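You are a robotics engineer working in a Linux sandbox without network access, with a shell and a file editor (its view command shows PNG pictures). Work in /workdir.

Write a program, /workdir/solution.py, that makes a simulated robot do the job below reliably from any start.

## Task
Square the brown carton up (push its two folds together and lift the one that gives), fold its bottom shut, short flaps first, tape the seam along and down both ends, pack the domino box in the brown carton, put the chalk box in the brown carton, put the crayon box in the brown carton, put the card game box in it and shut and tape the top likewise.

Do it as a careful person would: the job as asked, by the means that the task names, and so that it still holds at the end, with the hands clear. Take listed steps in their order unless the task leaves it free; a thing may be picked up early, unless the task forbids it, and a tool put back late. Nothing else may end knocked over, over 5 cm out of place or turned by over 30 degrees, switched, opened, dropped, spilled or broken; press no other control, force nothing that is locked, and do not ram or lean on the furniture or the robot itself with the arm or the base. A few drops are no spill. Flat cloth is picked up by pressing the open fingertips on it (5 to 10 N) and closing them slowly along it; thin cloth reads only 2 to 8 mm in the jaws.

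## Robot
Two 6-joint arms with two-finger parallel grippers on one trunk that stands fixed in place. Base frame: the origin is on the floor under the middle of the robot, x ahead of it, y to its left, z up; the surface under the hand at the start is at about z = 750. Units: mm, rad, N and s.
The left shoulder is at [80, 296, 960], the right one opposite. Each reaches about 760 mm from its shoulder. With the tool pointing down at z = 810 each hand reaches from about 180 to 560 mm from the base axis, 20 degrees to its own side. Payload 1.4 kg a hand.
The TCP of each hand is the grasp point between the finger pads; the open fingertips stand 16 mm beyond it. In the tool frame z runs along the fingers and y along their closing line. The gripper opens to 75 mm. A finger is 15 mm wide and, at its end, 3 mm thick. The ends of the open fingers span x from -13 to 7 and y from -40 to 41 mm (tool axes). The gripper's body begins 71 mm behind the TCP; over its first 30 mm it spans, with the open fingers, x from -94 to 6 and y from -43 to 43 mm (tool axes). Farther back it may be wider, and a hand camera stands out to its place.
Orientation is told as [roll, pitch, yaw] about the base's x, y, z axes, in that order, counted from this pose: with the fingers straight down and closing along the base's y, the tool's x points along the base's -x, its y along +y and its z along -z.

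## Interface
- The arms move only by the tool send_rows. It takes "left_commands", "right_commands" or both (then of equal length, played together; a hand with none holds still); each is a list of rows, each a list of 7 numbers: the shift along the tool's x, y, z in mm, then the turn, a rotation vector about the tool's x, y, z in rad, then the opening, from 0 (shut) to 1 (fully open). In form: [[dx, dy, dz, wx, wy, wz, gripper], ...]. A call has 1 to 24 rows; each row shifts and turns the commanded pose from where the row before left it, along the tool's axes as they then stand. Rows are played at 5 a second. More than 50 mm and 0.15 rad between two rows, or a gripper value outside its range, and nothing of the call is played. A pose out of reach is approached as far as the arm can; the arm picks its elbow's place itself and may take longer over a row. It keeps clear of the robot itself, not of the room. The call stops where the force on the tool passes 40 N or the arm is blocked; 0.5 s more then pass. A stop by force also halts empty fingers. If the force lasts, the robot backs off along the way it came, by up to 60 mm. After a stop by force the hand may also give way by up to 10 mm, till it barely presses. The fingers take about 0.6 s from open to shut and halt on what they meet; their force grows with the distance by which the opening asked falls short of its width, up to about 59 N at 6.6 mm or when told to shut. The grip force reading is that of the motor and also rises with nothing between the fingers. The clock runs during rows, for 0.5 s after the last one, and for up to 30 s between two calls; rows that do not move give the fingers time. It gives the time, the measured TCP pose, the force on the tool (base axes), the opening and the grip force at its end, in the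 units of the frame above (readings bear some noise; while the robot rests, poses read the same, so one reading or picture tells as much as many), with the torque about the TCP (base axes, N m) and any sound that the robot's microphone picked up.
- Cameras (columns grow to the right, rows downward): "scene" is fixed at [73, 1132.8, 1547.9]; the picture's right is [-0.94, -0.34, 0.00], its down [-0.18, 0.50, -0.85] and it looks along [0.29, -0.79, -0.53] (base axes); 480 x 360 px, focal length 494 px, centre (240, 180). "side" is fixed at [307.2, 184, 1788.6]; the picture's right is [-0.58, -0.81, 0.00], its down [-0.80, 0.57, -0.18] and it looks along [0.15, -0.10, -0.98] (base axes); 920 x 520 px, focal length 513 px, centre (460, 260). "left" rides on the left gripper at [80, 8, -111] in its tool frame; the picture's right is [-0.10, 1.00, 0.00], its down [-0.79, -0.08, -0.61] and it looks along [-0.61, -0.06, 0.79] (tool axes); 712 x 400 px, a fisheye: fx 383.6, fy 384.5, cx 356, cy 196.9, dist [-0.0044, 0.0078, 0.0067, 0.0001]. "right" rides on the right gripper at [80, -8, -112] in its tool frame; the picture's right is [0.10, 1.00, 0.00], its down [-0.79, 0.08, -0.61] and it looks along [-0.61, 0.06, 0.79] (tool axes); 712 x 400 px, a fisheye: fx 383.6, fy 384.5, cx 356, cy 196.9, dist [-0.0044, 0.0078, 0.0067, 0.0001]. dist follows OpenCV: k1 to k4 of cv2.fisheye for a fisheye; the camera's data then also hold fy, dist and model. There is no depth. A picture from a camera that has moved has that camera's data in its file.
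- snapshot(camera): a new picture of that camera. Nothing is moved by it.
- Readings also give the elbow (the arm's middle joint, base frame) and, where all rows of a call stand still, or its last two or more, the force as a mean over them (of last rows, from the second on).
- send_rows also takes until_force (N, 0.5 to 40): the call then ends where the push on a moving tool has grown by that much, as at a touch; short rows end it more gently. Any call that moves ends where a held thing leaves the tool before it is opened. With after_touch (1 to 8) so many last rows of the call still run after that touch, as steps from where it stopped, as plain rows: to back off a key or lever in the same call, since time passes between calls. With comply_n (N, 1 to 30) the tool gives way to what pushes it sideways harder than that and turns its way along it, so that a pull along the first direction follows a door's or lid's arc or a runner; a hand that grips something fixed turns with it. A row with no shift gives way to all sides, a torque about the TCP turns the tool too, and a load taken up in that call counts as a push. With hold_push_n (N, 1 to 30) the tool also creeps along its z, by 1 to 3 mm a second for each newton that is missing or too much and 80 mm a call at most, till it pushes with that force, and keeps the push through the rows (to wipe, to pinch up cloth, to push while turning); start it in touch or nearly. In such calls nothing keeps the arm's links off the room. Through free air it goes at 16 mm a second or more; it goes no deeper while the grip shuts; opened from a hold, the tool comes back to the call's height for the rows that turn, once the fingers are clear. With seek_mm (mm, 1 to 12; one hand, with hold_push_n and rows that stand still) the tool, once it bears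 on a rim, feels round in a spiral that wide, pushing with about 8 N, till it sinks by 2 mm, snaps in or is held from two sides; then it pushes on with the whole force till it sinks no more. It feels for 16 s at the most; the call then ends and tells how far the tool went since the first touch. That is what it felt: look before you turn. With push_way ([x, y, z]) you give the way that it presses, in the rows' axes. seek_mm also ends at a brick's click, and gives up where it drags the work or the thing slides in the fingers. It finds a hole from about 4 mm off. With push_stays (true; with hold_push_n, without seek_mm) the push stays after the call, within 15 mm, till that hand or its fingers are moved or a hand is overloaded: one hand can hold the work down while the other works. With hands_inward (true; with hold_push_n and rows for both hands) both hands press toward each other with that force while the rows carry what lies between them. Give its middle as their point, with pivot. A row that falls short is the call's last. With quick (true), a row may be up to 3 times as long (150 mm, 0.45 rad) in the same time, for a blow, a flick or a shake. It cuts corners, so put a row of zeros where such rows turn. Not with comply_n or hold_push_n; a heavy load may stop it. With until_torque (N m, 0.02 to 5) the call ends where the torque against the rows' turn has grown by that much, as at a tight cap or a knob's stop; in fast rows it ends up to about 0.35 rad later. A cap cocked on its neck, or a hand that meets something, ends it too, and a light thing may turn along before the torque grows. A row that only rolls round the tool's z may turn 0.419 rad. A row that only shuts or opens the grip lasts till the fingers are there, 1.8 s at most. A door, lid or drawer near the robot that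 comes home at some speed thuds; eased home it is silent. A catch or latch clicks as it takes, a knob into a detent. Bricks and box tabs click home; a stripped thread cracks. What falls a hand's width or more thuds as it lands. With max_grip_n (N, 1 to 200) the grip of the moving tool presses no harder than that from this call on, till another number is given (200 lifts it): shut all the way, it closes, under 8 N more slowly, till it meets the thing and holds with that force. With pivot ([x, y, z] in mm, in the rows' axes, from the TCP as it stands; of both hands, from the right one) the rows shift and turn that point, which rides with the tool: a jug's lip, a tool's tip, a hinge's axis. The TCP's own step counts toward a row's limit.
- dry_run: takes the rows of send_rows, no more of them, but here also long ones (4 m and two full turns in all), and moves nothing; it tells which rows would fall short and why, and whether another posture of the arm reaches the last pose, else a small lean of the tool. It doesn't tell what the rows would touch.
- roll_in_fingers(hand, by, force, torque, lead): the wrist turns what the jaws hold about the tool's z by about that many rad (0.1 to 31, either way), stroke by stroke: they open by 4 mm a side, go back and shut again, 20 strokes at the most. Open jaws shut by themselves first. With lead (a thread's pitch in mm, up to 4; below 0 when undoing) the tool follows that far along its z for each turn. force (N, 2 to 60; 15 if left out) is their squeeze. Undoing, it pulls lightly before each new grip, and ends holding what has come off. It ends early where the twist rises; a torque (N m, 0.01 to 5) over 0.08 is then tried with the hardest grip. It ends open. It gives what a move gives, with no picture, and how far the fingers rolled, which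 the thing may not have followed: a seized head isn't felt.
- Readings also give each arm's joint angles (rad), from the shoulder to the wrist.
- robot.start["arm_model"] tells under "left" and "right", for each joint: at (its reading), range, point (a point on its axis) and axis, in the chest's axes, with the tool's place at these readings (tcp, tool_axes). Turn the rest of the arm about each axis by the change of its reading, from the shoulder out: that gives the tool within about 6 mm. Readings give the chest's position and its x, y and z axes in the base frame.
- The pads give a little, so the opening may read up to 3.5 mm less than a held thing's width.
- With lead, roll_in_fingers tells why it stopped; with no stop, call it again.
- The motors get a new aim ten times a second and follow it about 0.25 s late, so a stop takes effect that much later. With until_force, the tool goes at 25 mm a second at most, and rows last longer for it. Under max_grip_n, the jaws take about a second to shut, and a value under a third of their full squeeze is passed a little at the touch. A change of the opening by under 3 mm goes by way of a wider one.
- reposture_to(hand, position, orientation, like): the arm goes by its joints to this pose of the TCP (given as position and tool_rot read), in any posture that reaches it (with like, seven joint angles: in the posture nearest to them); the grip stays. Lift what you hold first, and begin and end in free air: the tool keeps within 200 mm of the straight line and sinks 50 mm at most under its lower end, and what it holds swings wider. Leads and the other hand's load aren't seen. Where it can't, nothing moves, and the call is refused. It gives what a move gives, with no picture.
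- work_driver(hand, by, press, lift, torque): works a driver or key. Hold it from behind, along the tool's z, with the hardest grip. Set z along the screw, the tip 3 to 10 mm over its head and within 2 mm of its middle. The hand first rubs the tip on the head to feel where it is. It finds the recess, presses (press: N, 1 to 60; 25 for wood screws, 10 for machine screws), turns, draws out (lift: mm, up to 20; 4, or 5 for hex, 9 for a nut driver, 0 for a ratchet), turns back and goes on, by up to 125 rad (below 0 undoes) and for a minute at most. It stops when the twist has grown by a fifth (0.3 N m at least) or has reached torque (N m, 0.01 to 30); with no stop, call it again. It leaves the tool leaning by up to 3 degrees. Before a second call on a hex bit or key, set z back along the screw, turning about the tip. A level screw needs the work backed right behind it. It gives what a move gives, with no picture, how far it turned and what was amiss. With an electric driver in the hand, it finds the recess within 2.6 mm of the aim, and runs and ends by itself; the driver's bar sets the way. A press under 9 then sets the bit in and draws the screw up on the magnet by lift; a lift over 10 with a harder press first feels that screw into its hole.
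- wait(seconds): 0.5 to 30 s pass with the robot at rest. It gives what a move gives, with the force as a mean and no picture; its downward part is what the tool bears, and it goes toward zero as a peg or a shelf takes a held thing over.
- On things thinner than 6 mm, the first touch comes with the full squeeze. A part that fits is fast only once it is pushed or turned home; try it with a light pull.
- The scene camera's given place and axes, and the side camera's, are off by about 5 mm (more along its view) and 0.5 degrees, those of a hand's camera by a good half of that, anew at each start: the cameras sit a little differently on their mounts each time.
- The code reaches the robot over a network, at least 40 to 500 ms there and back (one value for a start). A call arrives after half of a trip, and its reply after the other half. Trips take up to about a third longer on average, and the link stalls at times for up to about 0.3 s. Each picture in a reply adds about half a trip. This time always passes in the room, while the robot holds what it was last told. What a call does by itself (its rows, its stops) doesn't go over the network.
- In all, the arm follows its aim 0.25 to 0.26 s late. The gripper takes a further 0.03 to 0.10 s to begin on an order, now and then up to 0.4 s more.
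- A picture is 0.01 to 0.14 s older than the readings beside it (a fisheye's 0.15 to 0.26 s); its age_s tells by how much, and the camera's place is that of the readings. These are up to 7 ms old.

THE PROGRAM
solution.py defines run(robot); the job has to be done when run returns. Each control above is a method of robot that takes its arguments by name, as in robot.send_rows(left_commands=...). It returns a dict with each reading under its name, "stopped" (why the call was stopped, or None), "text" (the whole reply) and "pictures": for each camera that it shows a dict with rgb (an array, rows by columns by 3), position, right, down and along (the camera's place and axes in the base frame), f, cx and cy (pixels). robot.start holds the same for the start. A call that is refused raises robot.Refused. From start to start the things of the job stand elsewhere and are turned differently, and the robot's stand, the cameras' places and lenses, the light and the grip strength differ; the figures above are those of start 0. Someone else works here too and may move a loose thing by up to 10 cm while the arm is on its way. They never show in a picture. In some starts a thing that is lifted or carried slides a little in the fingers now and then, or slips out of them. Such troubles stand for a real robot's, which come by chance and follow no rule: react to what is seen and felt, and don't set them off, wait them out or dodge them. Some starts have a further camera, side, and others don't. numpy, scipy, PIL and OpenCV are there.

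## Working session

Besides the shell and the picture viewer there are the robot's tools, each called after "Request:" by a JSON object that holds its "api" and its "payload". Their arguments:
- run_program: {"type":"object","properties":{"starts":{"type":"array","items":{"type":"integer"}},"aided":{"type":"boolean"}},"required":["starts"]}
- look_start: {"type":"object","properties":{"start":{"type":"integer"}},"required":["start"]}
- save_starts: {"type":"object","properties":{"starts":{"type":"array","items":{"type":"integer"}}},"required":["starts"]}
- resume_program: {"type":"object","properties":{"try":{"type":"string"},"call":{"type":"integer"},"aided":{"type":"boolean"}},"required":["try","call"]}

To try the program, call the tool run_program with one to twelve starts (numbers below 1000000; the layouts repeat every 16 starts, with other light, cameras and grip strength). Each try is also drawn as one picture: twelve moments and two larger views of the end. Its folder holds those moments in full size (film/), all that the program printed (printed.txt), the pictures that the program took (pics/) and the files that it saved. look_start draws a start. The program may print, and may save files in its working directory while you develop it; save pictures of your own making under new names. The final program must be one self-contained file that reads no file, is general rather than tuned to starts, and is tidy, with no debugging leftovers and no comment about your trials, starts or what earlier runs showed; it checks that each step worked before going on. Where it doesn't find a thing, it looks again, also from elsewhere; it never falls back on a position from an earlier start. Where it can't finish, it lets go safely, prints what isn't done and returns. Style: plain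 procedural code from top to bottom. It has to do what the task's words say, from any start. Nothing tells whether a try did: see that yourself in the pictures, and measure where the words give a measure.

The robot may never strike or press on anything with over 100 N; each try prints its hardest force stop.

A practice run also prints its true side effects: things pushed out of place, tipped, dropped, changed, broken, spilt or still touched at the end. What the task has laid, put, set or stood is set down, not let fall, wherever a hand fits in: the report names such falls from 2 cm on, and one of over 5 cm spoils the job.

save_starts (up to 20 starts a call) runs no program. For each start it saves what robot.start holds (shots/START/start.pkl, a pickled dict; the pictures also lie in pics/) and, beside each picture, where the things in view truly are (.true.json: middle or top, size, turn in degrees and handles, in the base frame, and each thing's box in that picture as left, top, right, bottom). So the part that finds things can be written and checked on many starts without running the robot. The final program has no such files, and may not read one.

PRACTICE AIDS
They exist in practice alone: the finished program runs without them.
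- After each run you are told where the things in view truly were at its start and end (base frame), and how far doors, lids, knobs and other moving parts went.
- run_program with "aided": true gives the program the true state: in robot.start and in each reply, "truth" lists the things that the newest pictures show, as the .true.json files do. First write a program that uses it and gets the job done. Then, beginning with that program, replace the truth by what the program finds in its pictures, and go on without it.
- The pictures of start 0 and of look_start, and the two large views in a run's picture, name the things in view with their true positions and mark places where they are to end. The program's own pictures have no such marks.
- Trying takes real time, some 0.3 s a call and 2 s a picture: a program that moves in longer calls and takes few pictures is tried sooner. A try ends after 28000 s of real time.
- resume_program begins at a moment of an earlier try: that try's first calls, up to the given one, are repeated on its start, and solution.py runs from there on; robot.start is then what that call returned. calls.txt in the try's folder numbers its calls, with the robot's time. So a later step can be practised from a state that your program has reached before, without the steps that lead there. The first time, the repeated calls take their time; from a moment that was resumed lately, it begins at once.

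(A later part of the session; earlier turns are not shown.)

```bash
cd /workdir; cat src/b_vision.py | head -330
```

```text
# ---------------------------------------------------------------- pictures

def project(view, points):
    """The pixels at which points appear."""
    local = (points - view['position']) @ view['axes']
    aside = np.hypot(local[..., 0], local[..., 1]) + 1e-9
    angle = np.arctan2(aside, local[..., 2])
    if view['dist'] is None:
        radius = np.tan(np.minimum(angle, 1.3))
    else:
        radius = angle * np.polyval([*view['dist'][::-1], 1], np.minimum(angle, 1.3) ** 2)
    return local[..., :2] * (radius / aside)[..., None] * view['focal'] + view['centre']


def sample(image, pixels):
    """An image's values at pixels; 0 outside it."""
    grid = pixels.reshape(-1, pixels.shape[-2], 2).astype(np.float32)
    values = cv2.remap(image, grid[..., 0], grid[..., 1], cv2.INTER_LINEAR)
    return values.reshape(pixels.shape[:-1] + image.shape[2:])


def robot_parts(camera):
    """Clouds of points, each round a part of the robot that may hide something from a camera."""
    parts = [block((-80, -425, 820), (160, 425, BEAM[3]))] if camera not in HANDS else []
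    for hand in HANDS:
        position, tool = pose(hand)
        inner = jaw_width(hand) / 2
        finger = np.vstack([block((-13, inner, 16), (7, inner + 4, 16)), block((-94, inner + 3, -58), (8, inner + 27, -71))])
        pieces = [finger, finger * vec(1, -1, 1), block((-96, -52, -71), (8, 52, -101))]
        if camera != hand:
            pieces += [block((-80, -40, -100), (-5, 40, -270)), block((-140, -36, -125), (-44, 36, -205)),
                       block((0, -18, -100), (100, 18, -138))]
            hinges = arm_chain(hand, arm_joints(hand, position, tool))[2]
            shoulder, elbow, fore = (point for _, point in hinges[1:4])
            crook = elbow + about(hinges[2][0], -76) @ unit(fore - elbow) * 60
            parts += [np.vstack([point + LINK for point in link]) for link in ((shoulder, elbow), (elbow, crook, fore))]
        parts += [position + piece @ tool.T for piece in pieces]
    return parts


def camera_place(camera, picture):
    """A camera's true position and axes, and how these would change with each of its faults."""
    turn, _, back = np.linalg.svd(np.column_stack([picture[key] for key in ('right', 'down', 'along')]))
    position, turn, joints = vec(*picture['position']), turn @ back, np.zeros((6, 6))
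    if camera in HANDS:
        (read, read_tool), (true, tool) = read_pose(camera), pose(camera)
        position, turn = true + tool @ read_tool.T @ (position - read), tool @ read_tool.T @ turn
        hinges = arm_chain(camera, arm_joints(camera, true, tool))[2]
        gauged, _, gauged_hinges = arm_chain(camera, GAUGED_JOINTS)
        joints = np.array([[*np.radians(np.cross(axis, position - point) - np.cross(gauged_axis, gauged - gauged_point)), *axis]
                           for (axis, point), (gauged_axis, gauged_point) in zip(hinges, gauged_hinges)]).T
    mount = block_diag(turn, turn)
    return shifted_camera(position, turn, mount @ world['faults'][camera][:6]), np.hstack([mount, joints])


def shifted_camera(position, turn, error):
    return position + error[:3], Rotation.from_rotvec(np.radians(error[3:])).as_matrix() @ turn


def corrected(view, error):
    """The view from a camera that is shifted and turned a little from its expected place."""
    position, turn = shifted_camera(*view['expected'], error)
    return {**view, 'error': error, 'position': position, 'axes': turn}


def as_view(camera, picture):
    """A picture with its colours balanced on grey things, and the mask of what the robot leaves in sight."""
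    expected, sway = camera_place(camera, picture)
    view = corrected({'name': camera, 'expected': expected, 'sway': sway, 'focal': vec(picture['f'], picture.get('fy', picture['f'])),
                      'centre': vec(picture['cx'], picture['cy']) - 0.5, 'dist': picture.get('dist')}, np.zeros(6))
    rgb = cv2.GaussianBlur(picture['rgb'].astype(np.float32), (0, 0), 0.8) + 4
    grey = rgb[(np.ptp(rgb, axis=2) < 0.22 * rgb.mean(axis=2)) & (abs(rgb.mean(axis=2) - 75) < 45)]
    if len(grey) > 500:
        rgb *= np.median(grey.mean(axis=1, keepdims=True) / grey, axis=0)
    channels = rgb @ CHANNELS.T.astype(np.float32)
    view['chroma'] = channels[..., 1:] / channels[..., :1]
    light = cv2.GaussianBlur(channels[..., 0], (0, 0), 2)[..., None]
    view['slopes'] = [cv2.Sobel(channels, -1, x, y, scale=1 / 8) / light for x, y in ((1, 0), (0, 1))]
    hidden = np.zeros(rgb.shape[:2], np.uint8)
    for part in robot_parts(camera):
        cloud = (part[:, None] + (part[None] - part[:, None]) * np.linspace(0, 0.5, 4)[:, None, None, None]).reshape(-1, 3)
        rays = cloud - view['position']
        cloud = cloud[rays @ view['axes'][:, 2] > 0.3 * np.linalg.norm(rays, axis=1)]
        if len(cloud) > 2:
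            cv2.fillConvexPoly(hidden, cv2.convexHull(project(view, cloud).astype(np.int32)), 1)
    hidden[[0, -1]], hidden[:, [0, -1]] = 1, 1
    view['clear'] = 1 - cv2.dilate(hidden, np.ones((7, 7), np.uint8)).astype(np.float32)
    return view


def look(cameras=CAMERAS):
    """New views from those of the cameras that there are."""
    dwell(0.5)
    return [as_view(camera, arms['robot'].snapshot(camera=camera)['pictures'][camera])
            for camera in cameras if camera in arms['cameras']]


def lookouts(cameras=CAMERAS):
    """Take the hands to one raised place after another, and give the views from each."""
    for joints in LOOKOUTS:
        aims = {hand: (*arm_chain(hand, joints * SIDE[hand] ** vec(1, 0, 0, 0, 1, 1))[:2], 1., ZERO) for hand in HANDS}
        aims = {hand: aim for hand, aim in aims.items()
                if not len(arms['held'][hand]) and distance_to_block(hand_points(hand, *aim[:2]), *world['bulk']).min() > 30}
        if aims:
            swing(**aims)
            yield look(cameras)


def look_round(found, complaint):
    """Look from here, and then from elsewhere, until something is found in the views; gives these views."""
    for views in chain([look()], lookouts()):
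        if found(views):
            return views
    raise Trouble(complaint)


def likeness(view, colour):
    """For each pixel, from 0 to 1, how well it has a colour."""
    hue, tolerance, weakest = COLOURS[colour]
    strength = np.linalg.norm(view['chroma'], axis=2)
    miss = abs(wrapped(np.degrees(np.arctan2(view['chroma'][..., 1], view['chroma'][..., 0])) - hue))
    return np.clip((strength - weakest) / 0.04 + 0.5, 0, 1) * np.clip((tolerance - miss) / 8 + 0.5, 0, 1)


# ---------------------------------------------------------------- fitting shapes to pictures
# A shape is an array of faces, each a parallelogram given by its four corners.

def placed(faces, x, y, yaw):
    return vec(x, y, 0) + faces @ about_z(yaw).T


def walls(ring, low, high):
    """Upright faces between the (x, y) points of a line."""
    return np.array([[(*a, low), (*b, low), (*b, high), (*a, high)] for a, b in zip(ring, ring[1:])], float)


def cuboid(low, high):
    ring = [(low[0], low[1]), (high[0], low[1]), (high[0], high[1]), (low[0], high[1])]
    return np.vstack([walls(ring + ring[:1], low[2], high[2]), [[(*corner, z) for corner in ring] for z in (high[2], low[2])]])


def disc(centre, radius):
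    rim = [centre + heading(angle) * radius for angle in range(0, 360, 20)]
    return np.array([[rim[k - 1], rim[k], rim[k + 8], rim[k + 9]] for k in range(9)])


def spread_over(faces, spacing):
    """Points all over a shape."""
    points = []
    for a, b, _, d in faces:
        u, v = ((np.arange(count) + 0.5) / count for count in (int(np.linalg.norm(end - a) / spacing) + 1 for end in (b, d)))
        points.append((a + u[:, None, None] * (b - a) + v[:, None] * (d - a)).reshape(-1, 3))
    return np.vstack(points)


def lead_of(faces, origin, points):
    """How far before each point a shape cuts the line of sight to it; -inf where the line misses."""
    corner, a, b = faces[:, 0], faces[:, 1] - faces[:, 0], faces[:, 3] - faces[:, 0]
    normal = np.cross(a, b)
    rays = points - origin
    share = ((corner - origin) * normal).sum(axis=1) / (rays @ normal.T + 1e-9)
    hits = origin + share[..., None] * rays[:, None] - corner
    scale = (normal ** 2).sum(axis=1, keepdims=True)
    inside = [abs((hits * dual / scale).sum(axis=2) - 0.5) < 0.5 for dual in (np.cross(b, normal), np.cross(normal, a))]
    return np.where(inside[0] & inside[1] & (share > 0), 1 - share, -np.inf).max(axis=1) * np.linalg.norm(rays, axis=1)


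def edge_marks(faces, spacing):
    """Marks along a shape's edges, each as the numbers of the edge's two corners and a share of the way."""
    corners, done, marks = faces.reshape(-1, 3), set(), []
    for first in range(len(corners)):
        second = first - first % 4 + (first + 1) % 4
        middle = tuple(np.round(corners[first] + corners[second]))
        count = int(np.linalg.norm(corners[second] - corners[first]) / spacing + 0.7) * (middle not in done)
        done.add(middle)
        marks += [(first, second, (k + 0.5) / count) for k in range(count)]
    return np.array(marks)


def marked(faces, marks):
    """The points at marks, and the ways along their edges."""
    a, b = (faces.reshape(-1, 3)[marks[:, k].astype(int)] for k in (0, 1))
    return a + (b - a) * marks[:, 2:], (b - a) / np.linalg.norm(b - a, axis=1, keepdims=True)


def match_edges(view, faces, marks, colour, reach, screen):
    """Look within reach across a shape's visible edges for the edges in a picture.

    Gives the marks in sight, and for each the pixel found, the picture's normal in mm a pixel, and how clear the edge is.
    """
    points, ways = marked(faces, marks)
    across = np.cross(ways, points - view['position'])
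    slant = np.linalg.norm(across, axis=1) / np.linalg.norm(points - view['position'], axis=1)
    across /= np.linalg.norm(across, axis=1, keepdims=True) + 1e-9
    sides = [np.isfinite(lead_of(faces, view['position'], points + across * step)) * 1. for step in (2, -2)]
    inward = sides[0] - sides[1]
    pixels = project(view, points)
    seen = (lead_of(screen, view['position'], points) < 5) & (sample(view['clear'], pixels) > 0.9) & (slant > 0.25)
    if colour != 'cardboard':
        seen &= inward != 0
    if not seen.any():
        return marks[seen], np.zeros((0, 2)), np.zeros((0, 2)), np.zeros(0)
    points, ways, across, inward, pixels = (part[seen] for part in (points, ways, across, inward, pixels))
    along = project(view, points + ways) - pixels
    normal = along[:, ::-1] * vec(1, -1) / np.linalg.norm(along, axis=1, keepdims=True)
    scale = ((project(view, points + across) - pixels) * normal).sum(axis=1, keepdims=True)
    offsets = np.linspace(-reach, reach, 21 + 2 * reach)
    probes = pixels[:, None] + (normal * scale)[:, None] * offsets[:, None]
    slope = sum(sample(view['slopes'][k], probes + along[:, None] * step) * (normal * np.sign(scale))[:, None, k, None]
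                for k in (0, 1) for step in (-3, 0, 3)) / 3
    if colour == 'cardboard':
        strength = np.hypot(slope[..., 0] * 0.3, slope[..., 1])
    else:
        strength = slope[..., 1:] @ heading(EDGE_HUES[colour])[:2] * inward[:, None]
    strength = strength * sample(view['clear'], probes)
    peaks = np.pad((strength[:, 1:-1] >= strength[:, :-2]) & (strength[:, 1:-1] >= strength[:, 2:]), ((0, 0), (1, 1)))
    clearness = np.maximum(0, 1 - 0.006 / np.maximum(strength, 1e-6)) * peaks
    best = np.arange(len(points)), (clearness * np.exp(-(offsets / reach) ** 2 / 2)).argmax(axis=1)
    return marks[seen], probes[best], normal / scale, clearness[best]


def fit(views, parts, guess, spread, reaches, screen=NO_SHAPE, faults=None):
    """Adjust some numbers, and the cameras' places, until shapes lie on their edges in the pictures.

    parts(numbers) gives (shape, colour, spacing of marks) for each thing, and spread tells how far the guess may be off.
    Each column of faults is a further way in which the cameras may be off together.
    Gives the numbers, the share of the last thing's edges that were found, and the amount of each fault.
    """
    count = len(guess)
    prior = np.concatenate([guess, np.zeros(6 * len(views))])
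    state = np.concatenate([guess] + [view['error'] for view in views])
    freedom = np.diag(np.concatenate([spread] + [HAND_JITTER if view['name'] in HANDS else FIXED_JITTER for view in views]))
    if faults is not None:
        freedom = np.hstack([freedom, np.pad(faults, ((count, 0), (0, 0)))])
    marks = [edge_marks(faces, spacing) for faces, _, spacing in parts(guess)]

    def misses(things, camera, matches):
        return np.concatenate([((project(camera, marked(faces, found[0])[0]) - found[1]) * found[2]).sum(axis=1)
                               for (faces, _, _), found in zip(things, matches)])

    for reach in reaches:
        things, nudged = parts(state[:count]), [parts(state[:count] + nudge) for nudge in np.eye(count) * 0.01]
        solid = np.vstack([faces for faces, _, _ in things] + [screen])
        miss, clearness, last, by_numbers, by_camera = [], [], [], [], []
        for view in views:
            matches = [match_edges(view, faces, spots, colour, reach, solid) for (faces, colour, _), spots in zip(things, marks)]
            miss.append(misses(things, view, matches))
            clearness += [found[3] for found in matches]
            last += [np.full(len(found[3]), found is matches[-1]) for found in matches]
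            by_numbers.append(np.reshape([misses(other, view, matches) - miss[-1] for other in nudged], (count, len(miss[-1]))).T)
            by_camera.append(np.transpose([misses(things, corrected(view, view['error'] + nudge), matches) - miss[-1]
                                           for nudge in np.eye(6) * 0.01]))
        slopes = np.hstack([np.vstack(by_numbers), block_diag(*by_camera)]) / 0.01
        miss, clearness, last = np.concatenate(miss), np.concatenate(clearness), np.concatenate(last)
        at_prior, pulls = miss - slopes @ (state - prior), slopes @ freedom
        for width in np.linspace(0.6, 0.2, 6) * max(reach, 6):
            weighted = pulls.T * clearness / (1 + (miss / width) ** 2) ** 2 / 16
            amounts = -np.linalg.solve(weighted @ pulls + np.eye(len(weighted)), weighted @ at_prior)
            miss = at_prior + pulls @ amounts
        state = prior + freedom @ amounts
        views[:] = [corrected(view, error) for view, error in zip(views, state[count:].reshape(-1, 6))]
    return state[:count], (last & (clearness > 0.3) & (abs(miss) < 2.5)).sum() / (last.sum() + 10), amounts[len(state):]


def search(views, maps, points, weights, xs, ys, yaws):
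    """The score, place and yaw, out of a grid, at which points fall best on the views' maps."""
    places = np.array([(x, y, 0) for x in xs for y in ys])
    best = (-np.inf,)
    for yaw in yaws:
        cloud = places[:, None] + points @ about_z(yaw).T
        scores = sum(sample(image * view['clear'], project(view, cloud)) @ weights for view, image in zip(views, maps))
        best = max(best, (scores.max() / abs(weights).sum(), *places[scores.argmax(), :2], yaw))
    return best


def around(middle, reach, step):
    return middle + np.arange(-reach, reach + 1, step)


# ---------------------------------------------------------------- the board

def mat_faces(room=0.):
    x, y = np.array(BOARD_SIZE) / 2 - 12.5 + room
    return np.array([[(x, y, BOARD_TOP), (-x, y, BOARD_TOP), (-x, -y, BOARD_TOP), (x, -y, BOARD_TOP)]])


def mat_part():
    centre, yaw = world['board']
    return placed(mat_faces(), *centre[:2], yaw), 'mat', 20


def find_board(views):
    """Find the dark mat in its wooden frame, and from its edges in all the views the faults of cameras and joints."""
    rings = [marked(mat_faces(room), edge_marks(mat_faces(), 50))[0] for room in (-22, 22)]
    maps = [cv2.blur(1 - 2 * np.clip((view['chroma'][..., 0] - 0.03) / 0.05, 0, 1), (5, 5)) for view in views]
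    _, *place = search(views, maps, np.vstack(rings), np.repeat([1., -1.], len(rings[0])),
                       around(450, 160, 10), around(0, 240, 10), around(0, 12, 3))
    spreads = {camera: HAND_FAULTS if camera in HANDS else FIXED_FAULTS for camera in CAMERAS}
    faults = np.vstack([np.hstack([view['sway'] * spreads[camera] * (camera == view['name']) for camera in CAMERAS]) for view in views])
    (x, y, yaw), support, amounts = fit(views, lambda place: [(placed(mat_faces(), *place), 'mat', 16)], place, (30, 30, 5),
                                        (60, 45, 30, 20, 12, 8, 5, 4), faults=faults)
    if support < 0.45:
        return False
    world['board'] = vec(x, y, 0), yaw
    for camera, amount in zip(CAMERAS, amounts.reshape(-1, 12)):
        world['faults'][camera] = world['faults'][camera] + amount * spreads[camera]
    views[:] = [corrected({**view, 'expected': (view['position'], view['axes'])}, np.zeros(6)) for view in views]
    world['debug'] = support
    return True


def on_whole_board(step):
    centre = world['board'][0]
    return around(centre[0], BOARD_SIZE[0] / 2 + 20, step), around(centre[1], BOARD_SIZE[1] / 2 + 20, step)


def near(centre, reach, step):
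    return around(centre[0], reach, step), around(centre[1], reach, step)


# ---------------------------------------------------------------- boxes and tape gun

def box_faces(length, width, height):
    return cuboid((-length / 2, -width / 2, BOARD_TOP), (length / 2, width / 2, BOARD_TOP + height))


def gun_faces():
    """The red parts, and the tape, in the gun's axes."""
    hub = GUN_HUB + vec(6, 1, 0)
    roll = [(hub + heading(angle) * 54)[:2] for angle in range(0, 361, 20)]
```

```bash
cd /workdir; cat src/b_vision.py | tail -n +331
```

```text
    return (np.vstack([disc(hub + UP * 26, 37), cuboid((-292, 22, -19), (-167, 42, 19))]),
            np.vstack([walls(roll, -24, 24), disc(hub + UP * 24, 54), disc(hub - UP * 24, 54)]))


def lying(faces):
    """A part of the gun as it lies, from the foot of its hub."""
    return faces - GUN_HUB + UP * GUN_LYING_Z


def hide(view, faces):
    """A mask without what a shape covers."""
    mask = np.ones_like(view['clear'])
    for face in faces:
        rim = np.vstack([np.linspace(face[k - 1], face[k], 6) for k in range(4)])
        cv2.fillPoly(mask, [project(view, rim).astype(np.int32)], 0)
    return cv2.erode(mask, np.ones((9, 9), np.uint8))


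def filled(mask):
    """Each patch of a mask filled out to its convex outline, as a box is without its print."""
    patches = np.zeros_like(mask)
    for contour in cv2.findContours((mask > 0.5).astype(np.uint8), cv2.RETR_EXTERNAL, cv2.CHAIN_APPROX_SIMPLE)[0]:
        if cv2.contourArea(contour) > 12:
            cv2.fillConvexPoly(patches, cv2.convexHull(contour), 1)
    return patches


def locate_box(views, name, places):
    """Find a box among some places, lying flat or, as it may after a fall, on its side."""
    length, width, height = BOXES[name]
    gun = placed(lying(np.vstack(gun_faces())), *world['gun'][0][:2], world['gun'][1])
    maps = [filled(likeness(view, name) * (hide(view, gun) if name == 'domino box' else 1)) for view in views]
    points = spread_over(box_faces(length, width, height)[:5], 24)
    weights = np.ones(len(points))
    _, x, y, _ = search(views, maps, points, weights, *places, (0, 60, 120))
    score, *guess = search(views, maps, points, weights, *near((x, y), 36, 6), range(0, 180, 10))
    if score < 0.3:
        return False
    plain = [{**view, 'slopes': [slope * (1 - cv2.erode(patch, np.ones((9, 9), np.uint8)))[..., None] for slope in view['slopes']]}
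             for view, patch in zip(views, maps)]
    trials = []
    for size, doubt in (((length, width, height), 0.), ((length, height, width), 0.12)):
        place, support, _ = fit(list(plain), lambda place: [mat_part(), (placed(box_faces(*size), *place), name, 6)], guess,
                                (20, 20, 20), (16, 10, 6, 4), np.vstack([world['shape'], gun]))
        trials.append((support - doubt, size, *place))
    support, size, x, y, yaw = max(trials)
    world['debug'] = score, [trial[0] for trial in trials]
    if support > 0.45:
        world['boxes'][name], world['sizes'][name] = (vec(x, y, 0), yaw), size
    return support > 0.45


def find_box(name):
    look_round(lambda views: locate_box(views, name, on_whole_board(14)), f'the {name} is not to be seen')


def see_box(name, hand):
    return locate_box(look((hand, 'scene', 'side')), name, near(world['boxes'][name][0], 110, 12))


def locate_gun(views, places):
    red, tape = (lying(faces) for faces in gun_faces())
    maps = [likeness(view, 'red') - likeness(view, 'tape') for view in views]
    clouds = [spread_over(red[:9], 20), spread_over(red[[-2]], 10), spread_over(tape[:18:2], 30)]
    points = np.vstack(clouds)
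    weights = np.concatenate([np.full(len(cloud), sign / len(cloud)) for cloud, sign in zip(clouds, (1, 1, -1))])
    _, x, y, _ = search(views, maps, points, weights, *places, range(0, 360, 60))
    score, *place = search(views, maps, points, weights, *near((x, y), 24, 6), range(-180, 180, 5))
    if score < 0.3:
        return False
    (x, y, yaw), support, _ = fit(list(views), lambda place: [mat_part(), (placed(red, *place), 'red', 6)], place, (20, 20, 15),
                                  (14, 9, 6, 4), np.vstack([world['shape'], placed(tape[:18] - UP * 8, *place)]))
    world['debug'] = score, support
    if support > 0.35:
        world['gun'] = vec(x, y, 0), yaw
    return support > 0.35


def find_gun():
    look_round(lambda views: locate_gun(views, on_whole_board(14)), 'the tape gun is not to be seen')


def see_gun():
    return locate_gun(look(('right', 'scene', 'side')), near(world['gun'][0], 110, 12))


def handle_stays():
    """Whether the gun's handle is still seen under the hand."""
    hub, yaw = world['gun']
    share = colour_share(look(('right', 'scene', 'side')), 'red', placed(lying(spread_over(gun_faces()[0][[-2]], 8)), *hub[:2], yaw))
    world['debug'] = share
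    return share > 0.5


def roller_error(views):
    """How far the held gun's roller is from where it should be, as the gun has slid and sagged in the fingers."""
    position, tool = pose('right')
    place, grip = gun_grip(True)
    red, roll = gun_faces()
    tape = np.vstack([roll, walls([(-55, 66), (-8, -8), (0, -12), (9, -8), (12, 0)], -24, 24)])

    def held(points, shift_x, shift_y, shift_z, sag):
        return position + ((points - place) @ about_y(sag).T + vec(shift_x, shift_y, shift_z)) @ grip @ tool.T

    numbers, support, _ = fit(list(views), lambda numbers: [mat_part(), (held(red, *numbers), 'red', 8), (held(tape, *numbers), 'tape', 6)],
                              np.zeros(4), (5, 2, 2, 2.5), (14, 10, 6, 4), world['shape'])
    world['debug'] = numbers, support
    return held(ZERO, *numbers) - roller_position() if support > 0.25 else ZERO


# ---------------------------------------------------------------- carton

def carton_faces(corner=90., upper=(0, 0, 0, 0), thickness=2.):
    """Walls, upper flaps and lower flaps about the carton's middle: its long walls run along x, and it is open along z.

    Each four come in the order long, short, long, short.
    """
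    ring = [vec(a * LENGTH / 2, b * thickness, 0) + heading(corner) * b * 70 for a, b in ((1, 1), (-1, 1), (-1, -1), (1, -1), (1, 1))]
    sides, ups, downs = [], [], []
    for k, (a, b) in enumerate(zip(ring, ring[1:])):
        hinge, inward = UP * (HEIGHT / 2 + 3.5 * (1 - k % 2)), np.cross(UP, unit(b - a))
        sides.append([a - hinge, b - hinge, b + hinge, a + hinge])
        for flaps, sign, angle in ((ups, 1, upper[k]), (downs, -1, 0)):
            reach = (UP * sign * cos(radians(angle)) + inward * sin(radians(angle))) * (FLAP + 1.5)
            flaps.append([a + hinge * sign, b + hinge * sign, b + hinge * sign + reach, a + hinge * sign + reach])
    return np.array(sides + ups + downs)


def tube_faces(x, y, yaw, angle):
    """The carton lying open-ended on a long wall, its short walls risen by an angle."""
    faces = carton_faces(180 - angle, thickness=3.5)[..., [2, 0, 1]]
    return placed(faces + UP * (BOARD_TOP + 3.5) + corner_offset(angle) / 2, x, y, yaw)


def side_faces(x, y, way):
    """The carton lying on a long wall with its shut bottom ahead."""
    return placed(carton_faces(upper=(90, 90, 90, 90))[..., [2, 0, 1]] + UP * (BOARD_TOP + WIDTH / 2), x, y, way - 90)


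def standing_faces(level, x, y, way, corner, *flaps):
    faces = carton_faces(corner, flaps) if level == BOTTOM_UP_Z else carton_faces(corner, flaps)[:8]
    return placed(faces + UP * level, x, y, way)


def is_shut(level):
    return min(world['flaps'][level]) > 85


def carton_family(posture):
    """For a posture: the shape, the headings to try, guesses at its further numbers, and how far all may be off."""
    if posture == LYING:
        return tube_faces, around(0, 50, 10), [(2,), (25,), (45,), (65,), (86,)], (20, 20, 6, 8)
    if posture == ON_SIDE:
        return side_faces, around(90, 50, 10), [()], (20, 20, 8)
    flap_spread = [0.3 if is_shut(posture) else 6] * 4
    return partial(standing_faces, posture), range(0, 180, 10), [(89, *world['flaps'][posture])], (20, 20, 8, 1.5, *flap_spread)


def best_place(views, faces, places, yaws):
    """Where a shape of the carton covers the most cardboard and the least of anything else."""
    maps = [cv2.blur(likeness(view, 'cardboard') * 2 - 1, (5, 5)) for view in views]
    points = spread_over(faces, 60)
    return search(views, maps, points, np.ones(len(points)), *places, yaws)[1:]


def fit_carton(views, posture, guess, reaches=(28, 20, 12, 7, 4)):
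    """The support and the numbers of the carton's shape in a posture, and the views as adjusted to it."""
    shape, _, _, spread = carton_family(posture)
    views = list(views)
    numbers, support, _ = fit(views, lambda numbers: [mat_part(), (shape(*numbers), 'cardboard', 12)], guess, spread, reaches)
    return support, list(numbers), posture, views


def refit_flaps(views, level, numbers):
    """Where an upper flap is not seen as expected, try it at all other angles."""
    def support(flap, angle):
        faces = standing_faces(level, *numbers[:4 + flap], angle, *numbers[5 + flap:])
        marks = edge_marks(faces, 12)
        marks = marks[marks[:, 0] // 4 == 4 + flap]
        clearness = np.concatenate([match_edges(view, faces, marks, 'cardboard', 3, faces)[3] for view in views])
        return (clearness > 0.4).sum() / (len(clearness) + 10)

    for flap in (0, 2, 1, 3):
        expected = support(flap, numbers[4 + flap])
        if expected < 0.6:
            best, angle = max((support(flap, angle), angle) for angle in range(-12, 130, 4))
            if best > max(0.55, expected + 0.15):
                numbers[4 + flap] = angle
    return fit_carton(views, level, numbers, (12, 7, 4))


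def note_carton(posture, numbers):
    """Keep the carton's place, its shape, and the block round it that the hands have to pass."""
    x, y, yaw = numbers[:3]
    world['posture'], world['shape'] = posture, carton_family(posture)[0](*numbers)
    if posture == LYING:
        world['tube'] = vec(x, y, 0), yaw, numbers[3]
    else:
        world['carton'] = vec(x, y, 0), yaw % 180
        world['flaps'][posture] = numbers[4:]
    local = world['shape'].reshape(-1, 3) @ about_z(yaw)
    low, high = local.min(axis=0), local.max(axis=0)
    world['bulk'] = (about_z(yaw) @ flat(low + high) / 2, yaw, (high - low)[:2], high[2]) if high[2] > BOARD_TOP + 40 else NOTHING


def locate_carton(views, postures):
    """Find the carton in whichever of the postures fits best, near its expected place if it has one."""
    guesses = []
    for posture in postures:
        shape, yaws, rests, _ = carton_family(posture)
        expected = world['tube' if posture == LYING else 'carton']
        if expected:
            guesses += [(posture, vec(*expected[0][:2], expected[1], *rest)) for rest in rests]
        places = near(expected[0], 130, 13) if expected else on_whole_board(16)
        guesses += [(posture, vec(*best_place(views, shape(0, 0, 0, *rest), places, yaws), *rest)) for rest in rests[:None if expected else 1]]
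    trials = []
    for nudge in [ZERO] + [heading(angle) * 26 + UP * 7 * (-1) ** k for k, angle in enumerate(range(0, 360, 45))]:
        trials += [fit_carton(views, posture, guess + np.pad(nudge, (0, len(guess) - 3))) for posture, guess in guesses]
        support, numbers, posture, fitted = max(trials, key=lambda trial: trial[0])
        if support > 0.56:
            break
    if posture in (BOTTOM_UP_Z, UPRIGHT_Z) and not is_shut(posture):
        support, numbers, _, fitted = refit_flaps(fitted, posture, numbers)
    world['debug'] = support, [round(trial[0], 2) for trial in trials]
    if support > 0.48:
        note_carton(posture, numbers)
        views[:] = fitted
    return support > 0.48


def see_carton(*postures):
    return look_round(lambda views: locate_carton(views, postures), 'the carton is not to be seen as it should stand')


def tube_stays():
    centre, yaw, angle = world['tube']
    support, numbers, _, _ = fit_carton(look(), LYING, [*centre[:2], yaw, angle])
    world['debug'] = support, numbers
    return support > 0.3 and np.linalg.norm(numbers[:2] - centre[:2]) < 10 and abs(numbers[2] - yaw) < 4


def colour_share(views, colour, points):
    """The share of some points on or in the carton at which at least one view shows a colour."""
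    shown = [sample(likeness(view, colour) * view['clear'], project(view, points))
             * (lead_of(world['shape'], view['position'], points) < 3) for view in views]
    return (np.max(shown, axis=0) > 0.4).mean()


def survey():
    """Find the board, and with it the faults of cameras and joints, and then the things on it."""
    views = [as_view(camera, picture) for camera, picture in arms['robot'].start['pictures'].items()]
    for count, more in enumerate(lookouts(HANDS)):
        views += more + (look(('scene', 'side')) if count == 1 else [])
        if count >= 3 and find_board(views):
            break
    else:
        raise Trouble('the board is not to be seen')
    views = views[len(arms['cameras']):]
    if not locate_carton(views, [LYING]):
        see_carton(LYING)
    if not locate_gun(views, on_whole_board(14)):
        find_gun()
    for name in BOXES:
        if not locate_box(views, name, on_whole_board(14)):
            find_box(name)
```

```bash
cd /workdir; sed -n 1,480p src/c_steps.py
```

```text
# ---------------------------------------------------------------- setbacks

def back_off():
    """Take both hands up and away from the work, and put what they still hold back where they took it."""
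    for hand in HANDS:
        if jaw_width(hand) < 12 or not len(arms['held'][hand]):
            arms['load'][hand], arms['held'][hand] = None, []
            with suppress(Stopped):
                set_jaws(hand, min(1., jaw_width(hand) / 75 + 0.25))
    for hand in HANDS:
        aim = arms['aim'][hand]
        if aim[0][2] < 1000:
            with suppress(Stopped):
                move(step=15, **{hand: [backed(aim, 25), hover(hand, backed(aim, 25), max(50., world['bulk'][3] + 30 - aim[0][2]))]})
    if arms['load']['right']:
        put_gun_down()
    for hand in HANDS:
        if len(arms['held'][hand]):
            set_box_down(hand, arms['source'][hand])
    withdraw(*HANDS)


def attempt(step, *details):
    """Carry out a step; if it is cut short, get clear so that it can be tried again."""
    try:
        step(*details)
    except Stopped:
        back_off()


# ---------------------------------------------------------------- loose boxes

def outline(centre, yaw, size, spacing=15.):
    xs = np.linspace(-size[0] / 2, size[0] / 2, int(size[0] / spacing) + 2)
    ys = np.linspace(-size[1] / 2, size[1] / 2, int(size[1] / spacing) + 2)
    return flat(centre) + np.array([(x, y, 0) for x in xs for y in ys]) @ about_z(yaw).T


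def gap(points, area):
    """How far the nearest of the points lies outside a rectangle (centre, yaw, size)."""
    centre, yaw, size = area
    beyond = np.abs((points - centre) @ about_z(yaw))[..., :2] - np.array(size[:2]) / 2
    return (np.linalg.norm(np.maximum(beyond, 0), axis=-1) + np.minimum(beyond.max(axis=-1), 0)).min(axis=-1)


def on_board(points):
    centre, yaw = world['board']
    return (np.array(BOARD_SIZE) / 2 - np.abs((points - centre) @ about_z(yaw))[..., :2]).min(axis=(-1, -2))


def box_areas(but=None):
    return [(*world['boxes'][name], world['sizes'][name]) for name in world['boxes'] if name != but]


def gun_areas(hub, yaw):
    turn = about_z(yaw)
    return [(hub, yaw, (112, 112)), (hub + turn @ vec(80, -42, 0), yaw - 25, (95, 55)),
            (hub + turn @ vec(-115, -25, 0), yaw, (135, 30))]


def work_areas():
    """Where the carton is tipped and turned."""
    spot = world['spot']
    return [(spot, 90, (236, 268)), (spot, 122, (240, 180)), (spot, TAPING_HEADING, (240, 180)),
            (spot + vec(0, -235, 0), 0, (150, 70))]


def box_tool(yaw, pitch=0., tilt=0.):
    """Tool axes over a box, with the camera toward yaw and lowered by pitch."""
    return about_z(yaw) @ about_x(tilt) @ about_y(pitch) @ np.diag([1., -1., -1.])


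def box_grip(name, centre, yaw, pitch, tilt, along):
    _, width, height = world['sizes'][name]
    return (flat(centre) + heading(yaw) * along + UP * (BOARD_TOP + max(height, 28) - 1),
            box_tool(yaw, pitch, tilt), min(1., (width + 26) / 75), ZERO)


def hand_room(aim, bulk, but, beam_gap=12.):
    """Free room round a hand that is down on the board."""
    tips = aim[0] + block((-26, -aim[2] * 37.5 - 6, 0), (7, aim[2] * 37.5 + 6, 0)) @ aim[1].T
    hand = aim[0] + HAND_OUTLINE @ aim[1].T
    return min([gap(tips, area) for area in box_areas(but) + gun_areas(*world['gun'])]
               + [distance_to_block(hand, *bulk).min() - 12, distance_to_block(hand, *left_fence()).min() - 12,
                  (distance_to_block(hand, *BEAM) - np.where(HAND_OUTLINE[:, 0] < -40, 22, 2)).min() - beam_gap,
                  distance_to_block(tips, *BEAM).min() - 8 - beam_gap])


def choose_grip(name, centre, yaw, packing, hands, bulk):
    """The cost, hand and attitude (yaw, pitch, tilt) of the best grip on a box, or None."""
    along, wanted = grip_style(name, packing)
    choices = []
    for hand in hands:
        for way in (yaw, yaw + 180):
            for pitch, tilt in sorted(((pitch, tilt) for pitch in (-8, 0, 8, 14, 20) for tilt in (0, 6, -6, 12, -12)),
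                                      key=lambda angles: abs(angles[0] - wanted) + 2 * abs(angles[1])):
                aim = box_grip(name, centre, way, pitch, tilt, along)
                if margin(hand, aim) > 0.12 and hand_room(aim, bulk, name) > 0:
                    cost = abs(pitch - wanted) + 2 * abs(tilt) + np.linalg.norm(flat(centre - ARM_BASE[hand])) / 10
                    choices.append((cost - 10 * min(margin(hand, aim), 0.4), hand, (way, pitch, tilt)))
                    break
    return min(choices, default=None)


def grip_style(name, packing):
    """How far from its middle a box is held, and the hand's pitch.

    To be packed it is held by one end, so that the other hangs lower and is set down first.
    """
    return (BOXES[name][0] / 2 - 15, PACKING[name][1]) if packing else (0., 0)


def hover(hand, aim, height):
    return within_reach(hand, shifted(aim, UP * height))


def approach(hand, aim, height):
    make_way(hand, aim[0])
    swing(**{hand: hover(hand, aim, height + 30)})
    move(rest=1, **{hand: [hover(hand, aim, height)]})


def lift_away(hand):
    move(step=40, **{hand: [hover(hand, arms['aim'][hand], 80)]})


def drag_box(name):
    """Push a box that cannot be gripped where it lies to a place where it can."""
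    centre, yaw = world['boxes'][name]
    points = outline(centre, yaw, world['sizes'][name])
    others = box_areas(name) + gun_areas(*world['gun']) + [world['bulk'][:3]]
    choices = []
    for hand, skew, ahead, clearance in product(HANDS, range(0, 360, 15), (True, False), (15, 4, -10)):
        way = heading(yaw + skew)
        tool, edge = (box_tool(yaw + skew, 12), 7) if ahead else (box_tool(yaw + skew + 180, -8), -13)
        behind = flat(centre) + way * (((points - centre) @ way).min() - clearance) + UP * (BOARD_TOP + 10)
        start = within_reach(hand, fingertip(behind, tool, 0.35, edge=edge))
        if margin(hand, start) < 0.1 or start[1][2, 2] > -0.6 or hand_room(start, world['bulk'], name, 0) < 0:
            continue
        for travel in (35, 55, 80, 110, 150):
            end = within_reach(hand, fingertip(behind + way * (travel + clearance), tool, 0.35, edge=edge))
            room = min([gap(points + way * travel * k, area) for area in others for k in (0.5, 1)]
                       + [on_board(points + way * travel) + 10, hand_room(end, world['bulk'], name, 0) + 10])
            if margin(hand, end) > 0.1 and room > 0:
                cost = travel + 2 * abs(wrapped(skew, 90)) - 5 * min(room, 15) - 6 * clearance
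                choices.append((cost, len(choices), hand, start, end, centre + way * travel * 0.85))
    for _, _, hand, start, end, goal in sorted(choices):
        if choose_grip(name, goal, yaw, True, HANDS, world['bulk']):
            approach(hand, start, 70)
            move(step=12, **{hand: [start]})
            move(step=12, rest=1, **{hand: [end]})
            world['boxes'][name] = goal, yaw
            lift_away(hand)
            withdraw(hand)
            return
    raise Trouble(f'the {name} is out of reach')


def box_stays(name, hand, slack):
    expected = world['boxes'][name][0]
    return see_box(name, hand) and np.linalg.norm(world['boxes'][name][0] - expected) < slack


def holds_box(name, hand):
    return -6 < jaw_width(hand) - world['sizes'][name][1] < 4


def grip_box(name, hand, attitude, along):
    """Come down on a box, looking on the way whether it still lies there, and lift it; gives whether that worked."""
    def grip():
        centre, yaw = world['boxes'][name]
        return box_grip(name, centre, attitude[0] + wrapped(yaw - attitude[0], 180), *attitude[1:], along)

    approach(hand, grip(), 100)
    if not box_stays(name, hand, 30) or margin(hand, grip()) < 0 or hand_room(grip(), world['bulk'], name) < -10:
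        return False
    above = hover(hand, grip(), 40)
    move(**{hand: [above]})
    offset = flat(settle(hand, above))
    if not box_stays(name, hand, 7):
        return False
    aim = arms['source'][hand] = grip()
    move(step=15, rest=1, **{hand: [shifted(aim, offset)]})
    if (pose(hand)[0] - aim[0])[2] > 14:
        return False
    settle(hand, aim, 4.)
    set_jaws(hand, 0., BOX_GRIP)
    if not holds_box(name, hand):
        set_jaws(hand, aim[2])
        return False
    arms['held'][hand] = (box_corners(name, *world['boxes'][name]) - aim[0]) @ aim[1]
    move(step=20, **{hand: [hover(hand, (*aim[:2], 0., ZERO), 55)]})
    if not holds_box(name, hand):
        raise Stopped(f'the {name} has slipped')
    return True


def pick_box(name, packing, hands=HANDS):
    """Grip a box and lift it; gives the hand and its pitch."""
    for _ in range(6):
        choice = (choose_grip(name, *world['boxes'][name], packing, hands, world['bulk'])
                  or choose_grip(name, *world['boxes'][name], packing, HANDS, world['bulk']))
        if choice is None:
            drag_box(name)
        else:
            _, hand, attitude = choice
            if grip_box(name, hand, attitude, grip_style(name, packing)[0]):
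                return hand, attitude[1]
            lift_away(hand)
            withdraw(hand)
        find_box(name)
    raise Trouble(f'the {name} could not be gripped')


def set_box_down(hand, aim):
    holding = (*aim[:2], 0., ZERO)
    approach(hand, holding, 60)
    move(step=15, rest=1, **{hand: [shifted(holding, flat(settle(hand, hover(hand, holding, 60))) - UP * 2)]})
    arms['held'][hand] = []
    set_jaws(hand, aim[2])
    lift_away(hand)
    withdraw(hand)


def parking_place(name, hand, pitch, areas):
    """The cost, centre and yaw of a free place outside the areas from which a box can later be packed."""
    start = world['boxes'][name][0]
    hub, gun_yaw = world['gun']
    solid = box_areas(name) + gun_areas(hub, gun_yaw)
    standing = world['spot'], 90, (LENGTH + 20, WIDTH + 20), BOARD_TOP + 175
    centres = outline(*world['board'], BOARD_SIZE, 15.)
    choices = []
    for yaw in range(0, 180, 15):
        points = centres[:, None] + outline(ZERO, yaw, world['sizes'][name], 25.)
        cost = (np.linalg.norm(centres - flat(start), axis=1) + 40 * np.maximum(0, 5 - on_board(points))
                - 40 * np.minimum(np.min([gap(points, area) for area in solid], axis=0), 20)
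                - 20 * np.minimum(np.min([gap(points, area) for area in areas], axis=0), 15)
                - 3 * np.minimum(gap(points, (hub - heading(gun_yaw) * 50, gun_yaw, (220, 110))), 50))
        choices += [(cost[k], tuple(centres[k]), yaw) for k in range(len(centres))
                    if np.linalg.norm(flat(centres[k] - ARM_BASE[hand])) < 530]
    for cost, centre, yaw in sorted(choices)[:1500]:
        for way in (yaw, yaw - 180):
            aim = box_grip(name, vec(*centre), way, pitch, 0, 0)
            if margin(hand, aim) > 0.2 and hand_room(aim, world['bulk'], name) > 0 and choose_grip(
                    name, vec(*centre), way, True, HANDS, standing):
                return cost, vec(*centre), way
    return np.inf, start, world['boxes'][name][1]


def move_box_clear(name, areas):
    hand = min(HANDS, key=lambda hand: parking_place(name, hand, 0, areas)[0])
    hand, pitch = pick_box(name, False, [hand])
    _, centre, yaw = parking_place(name, hand, pitch, areas)
    set_box_down(hand, box_grip(name, centre, yaw, pitch, 0, 0))


def clear_areas(areas, also_taken=()):
    """Move the boxes that lie in some areas out of them."""
    for name in BOXES:
        for slack in (0, 8, 16):
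            if min(gap(outline(*world['boxes'][name], world['sizes'][name]), area) for area in areas) < -slack:
                attempt(move_box_clear, name, areas + list(also_taken))
                find_box(name)


# ---------------------------------------------------------------- squaring up

def flat_area(centre, yaw, room=0.):
    """The flat carton, from the middle of the long wall that it lies on."""
    return centre - heading(yaw + 90) * 70, yaw, (241 + 2 * room, 340 + 2 * room)


def fold_areas(centre, yaw):
    """Where the fingers come down beside the flat carton's two folds."""
    turn = about_z(yaw)
    return [(centre + turn @ vec(0, 130, 0), yaw, (70, 60)), (centre + turn @ vec(45, 190, 0), yaw, (110, 80)),
            (centre + turn @ vec(20, -262, 0), yaw, (90, 44))]


def swept_areas(goal, goal_yaw):
    """Where the flat carton and the fingers pass on its way to a goal."""
    start, start_yaw, _ = world['tube']
    places = [(start + (goal - start) * share, start_yaw + (goal_yaw - start_yaw) * share) for share in (0, 0.5, 1)]
    return ([flat_area(*place, 12) for place in places[1:]]
            + [(centre + about_z(yaw) @ vec(8, side * 190 - 70, 0), yaw, (60, 44)) for centre, yaw in places for side in (1, -1)])


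def squaring_place():
    """The nearest place on the board where both arms have room and can push hard on the folds."""
    centre, yaw, _ = world['tube']
    board = world['board'][0]
    nearest = max(385., board[0] - 75)
    goal = vec(np.clip(centre[0], nearest, nearest + 20), np.clip(centre[1], -25, min(105., board[1] + 85)), 0)
    return (centre, yaw) if np.linalg.norm(goal - centre) < 22 and abs(yaw) < 7 else (goal, 0.)


def at_folds(centre, yaw, out=0., up=2., push=0., press=0.):
    """Upright shut fingers of both hands at the flat carton's two folds."""
    across = heading(yaw + 90)
    return {hand: within_reach(hand, fingertip(flat(centre) + across * (SIDE[hand] * (173 + out) - 70) + UP * (BOARD_TOP + up),
                                               box_tool(yaw + 180), 0., -across * SIDE[hand] * push - UP * press), -across)
            for hand in HANDS}


def hover_both(station, height):
    return {hand: hover(hand, aim, height) for hand, aim in station.items()}


def slide_flat_carton(goal, goal_yaw):
    """Take the flat carton lightly between its folds and draw it over the board."""
    centre, yaw, _ = world['tube']
    swing(**hover_both(at_folds(centre, yaw, 18), 110))
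    move_both([at_folds(centre, yaw, 18, 50)], step=25)
    if not tube_stays():
        raise Stopped('the carton has been moved')
    move_both([at_folds(centre, yaw, 18, 17)], step=25)
    move_both([at_folds(centre, yaw, 18, -4)], step=3.5)
    move_both([at_folds(centre, yaw, push=3, press=1.5), at_folds(centre, yaw, push=7, press=1)], step=6, rest=1)
    move_both([at_folds(centre + (goal - centre) * share, yaw + (goal_yaw - yaw) * share, up=5, push=7)
               for share in np.linspace(0, 1, 5)], step=10, rest=2)
    move_both([at_folds(goal, goal_yaw, up=4), at_folds(goal, goal_yaw, 14, 10)], step=12)
    move_both([hover_both(at_folds(goal, goal_yaw, 18), 90)])
    world['tube'] = goal, goal_yaw, 0.
    withdraw(*HANDS)


def corner_offset(angle):
    """From the right-hand fold on the board to the corner that rises, in the lying carton's axes."""
    return vec(0, -140 * cos(radians(angle)), 140 * sin(radians(angle)))


def at_left_fold(turn, point, force=ZERO, lean=48.):
    tool = turn @ about_x(-lean) @ np.diag([-1., 1., -1.])
    return within_reach('left', fingertip(point, tool, 0., turn @ force), -turn[:, 1])


def at_right_fold(turn, point, force=ZERO, risen=0.):
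    tool = turn @ axes(vec(0.05 + 0.35 * risen, 0.09, -1), vec(-1, 0, 0))
    return within_reach('right', fingertip(point, tool, 0., turn @ force), -turn[:, 1])


def left_fold():
    centre, yaw, _ = world['tube']
    return about_z(yaw), flat(centre) + UP * BOARD_TOP + heading(yaw + 90) * 100


def felt(hand, point, way):
    """The point, moved along a way to where the hand's fingers are."""
    return point + way * ((tip_position(hand) - point) @ way)


def open_tube(lean):
    """Push the two folds together and lift the right one, which gives, until the walls stand."""
    turn, fold = left_fold()
    across = turn[:, 1]

    def left(point, force=ZERO):
        return at_left_fold(turn, point, force, lean)

    def lower_to(height):
        move(step=25, left=[left(fold + across * 18 + UP * height)], right=[at_right_fold(turn, corner - across * 18 + UP * height)])

    corner = fold + turn @ (corner_offset(world['tube'][2]) - vec(0, 200, 0)) * vec(1, 1, 0)
    swing(left=left(fold + across * 18 + UP * 110), right=at_right_fold(turn, corner - across * 18 + UP * 110))
    lower_to(50)
    if not tube_stays():
        raise Stopped('the carton has been moved')
    lower_to(17)
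    move(step=3.5, left=[left(fold + across * 18 - UP * 5)], right=[at_right_fold(turn, corner - across * 18 - UP * 4)])
    move(step=6, rest=1, left=[left(fold + UP * 2, vec(0, -4, -2.5))], right=[at_right_fold(turn, corner + UP * 2, vec(0, 4, -1.5))])
    fold, corner = felt('left', fold, across), felt('right', corner, across)
    if abs((fold - corner) @ across - 342) > 16:
        raise Stopped('the folds are not between the hands')

    def raise_corner(stations, step):
        lefts, rights = [], []
        for angle, push in stations:
            way = unit(vec(0, 200, 0) - corner_offset(angle))
            lefts.append(left(fold + UP * 2, vec(0, -push * way[1], -2)))
            rights.append(at_right_fold(turn, corner + across * 140 + turn @ corner_offset(angle) + UP * (3 - angle / 8),
                                        way * push, min(1., angle / 70)))
        move(step=step, rest=1, left=lefts, right=rights)

    raise_corner(((0, 12),), 14)
    raise_corner(((4, 22), (5, 33), (5, 33), (7, 33), (9, 33), (9, 33), (15, 24), (22, 17), (30, 12), (42, 9)), 15)
    if np.linalg.norm(tip_position('left') - tip_position('right')) > 331:
        raise_corner(((22, 12), (3, 8)), 14)
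        lower_to(5)
        raise Stopped('the fold does not give')
    raise_corner(((60, 6), (78, 5), (95, 4.5)), 14)
    fold = felt('left', fold, across)
    move(step=16, rest=1, left=[left(fold + UP * 2, vec(0, 0, -2))],
         right=[at_right_fold(turn, fold + turn @ corner_offset(angle) - UP * 8 - across * (200 + back), ZERO, 1.)
                for angle, back in ((70, 0), (50, 5), (35, 15), (20, 30))])
    move(left=[left(fold + across * 20 + UP * 40), left(fold + across * 45 + UP * 90)], right=[hover('right', arms['aim']['right'], 70)])
    note_carton(LYING, [*(fold - across * 100)[:2], world['tube'][1], 50.])
    withdraw(*HANDS)


def set_creases(most):
    """Fold the walls well past square, so that they stay square when they spring back."""
    turn, fold = left_fold()
    across, sprung = turn[:, 1], world['tube'][2]
    tool = turn @ axes(vec(0.25, 0.58, -1), vec(-1, 0, 0))

    def hook(angle, force=ZERO, up=0., back=0.):
        lead = fold + turn @ corner_offset(angle) + UP * (7 + up) + across * (36 - 200 - back)
        return within_reach('right', fingertip(lead - tool[:, 1] * 21.5, tool, 40 / 75, turn @ force), -tool[:, 1])

    def prop(out, up, force=ZERO):
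        return at_left_fold(turn, fold + across * out + UP * up, force, 40.)

    swing(left=prop(45, 100), right=hook(sprung, up=65, back=15))
    move(left=[prop(20, 50), prop(14, 17)], right=[hook(sprung, up=45, back=15), hook(sprung, up=25, back=15)])
    move(step=4, left=[prop(10, -3)], right=[hook(sprung, up=3, back=15)])
    move(step=12, rest=1, left=[prop(2, 2, vec(0, 0, -2))], right=[hook(sprung, up=3)])
    move(step=12, rest=1, left=[prop(0, 2, vec(0, -3, -2))],
         right=[hook(angle, vec(0, 2, 0), 2) for angle in np.arange(sprung + 12, 75, 15)]
         + [hook(max(80, sprung), vec(0, 3, -1)), hook(95, vec(0, 3, -6))])
    fold = felt('left', fold, across) - across * 2
    move(step=20, rest=1, left=[prop(90, 75)], right=[hook(95, vec(0, 2, -6))])
    move(step=12, rest=1, right=[hook(angle, vec(0, 1.5, -6)) for angle in np.linspace(100, most, 4)])
    dwell(CREASE_TIME)
    move(step=12, rest=1, right=[hook(angle, -UP * push) for angle, push in ((120, 5), (112, 4), (95, 3))]
         + [hook(85, up=8, back=12), hook(75, up=30, back=25)])
    move(right=[hover('right', arms['aim']['right'], 50)])
    note_carton(LYING, [*(fold - across * 100)[:2], world['tube'][1], 85.])
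    withdraw(*HANDS)


def place_flat_carton():
    """Make room for the work and bring the flat carton to where it can be squared."""
    for _ in range(3):
        centre, yaw, _ = world['tube']
        goal, goal_yaw = squaring_place()
        swept = swept_areas(goal, goal_yaw) if goal is not centre else []
        clear_areas(work_areas() + fold_areas(goal, goal_yaw) + swept, [flat_area(centre, yaw)])
        if not swept:
            break
        attempt(slide_flat_carton, goal, goal_yaw)
        see_carton(LYING)


def square_up():
    leans, overs = [48, 48, 53, 44, 50, 46], [135, 142, 146]
    while world['tube'][2] < (80 if len(overs) > 1 else 74):
        if not leans or not overs:
            raise Trouble('the carton does not stay square')
        if world['tube'][2] < 15:
            place_flat_carton()
            attempt(open_tube, leans.pop(0))
        else:
            attempt(set_creases, overs.pop(0))
        see_carton(LYING)


# ---------------------------------------------------------------- turning the carton over

def pointing_in(hand):
    """Tool axes of a hand that points at the carton from its own side."""
    return leaning(heading(-92 * SIDE[hand]), 60) @ about_z(-60 * SIDE[hand])


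def clamp_aim(hand, centre, turn, force=0., out=0.):
    """A hand on its short wall: the right on two fingers that turn with the carton, the left on one point."""
    outward = turn[:, 1] * SIDE[hand]
    point = centre + outward * (LENGTH / 2 + 1 + out)
    if hand == 'left':
        return fingertip(point, pointing_in(hand), 0., -outward * force)
    forward = turn @ about_y(32)[:, 0]
    tool = axes(forward * sin(radians(32)) - outward * cos(radians(32)), -forward - outward)
    return fingertip(point, tool, 62 / 75, -outward * force, 4.)


def tip_over(centre, way, low, high):
    """Clamp the carton between its short walls, lift it, tip it a quarter forward and set it down.

    low and high are its extent from the centre: (ahead, up).
    """
    rise = max(0., BOARD_TOP + 88 - centre[2])
```

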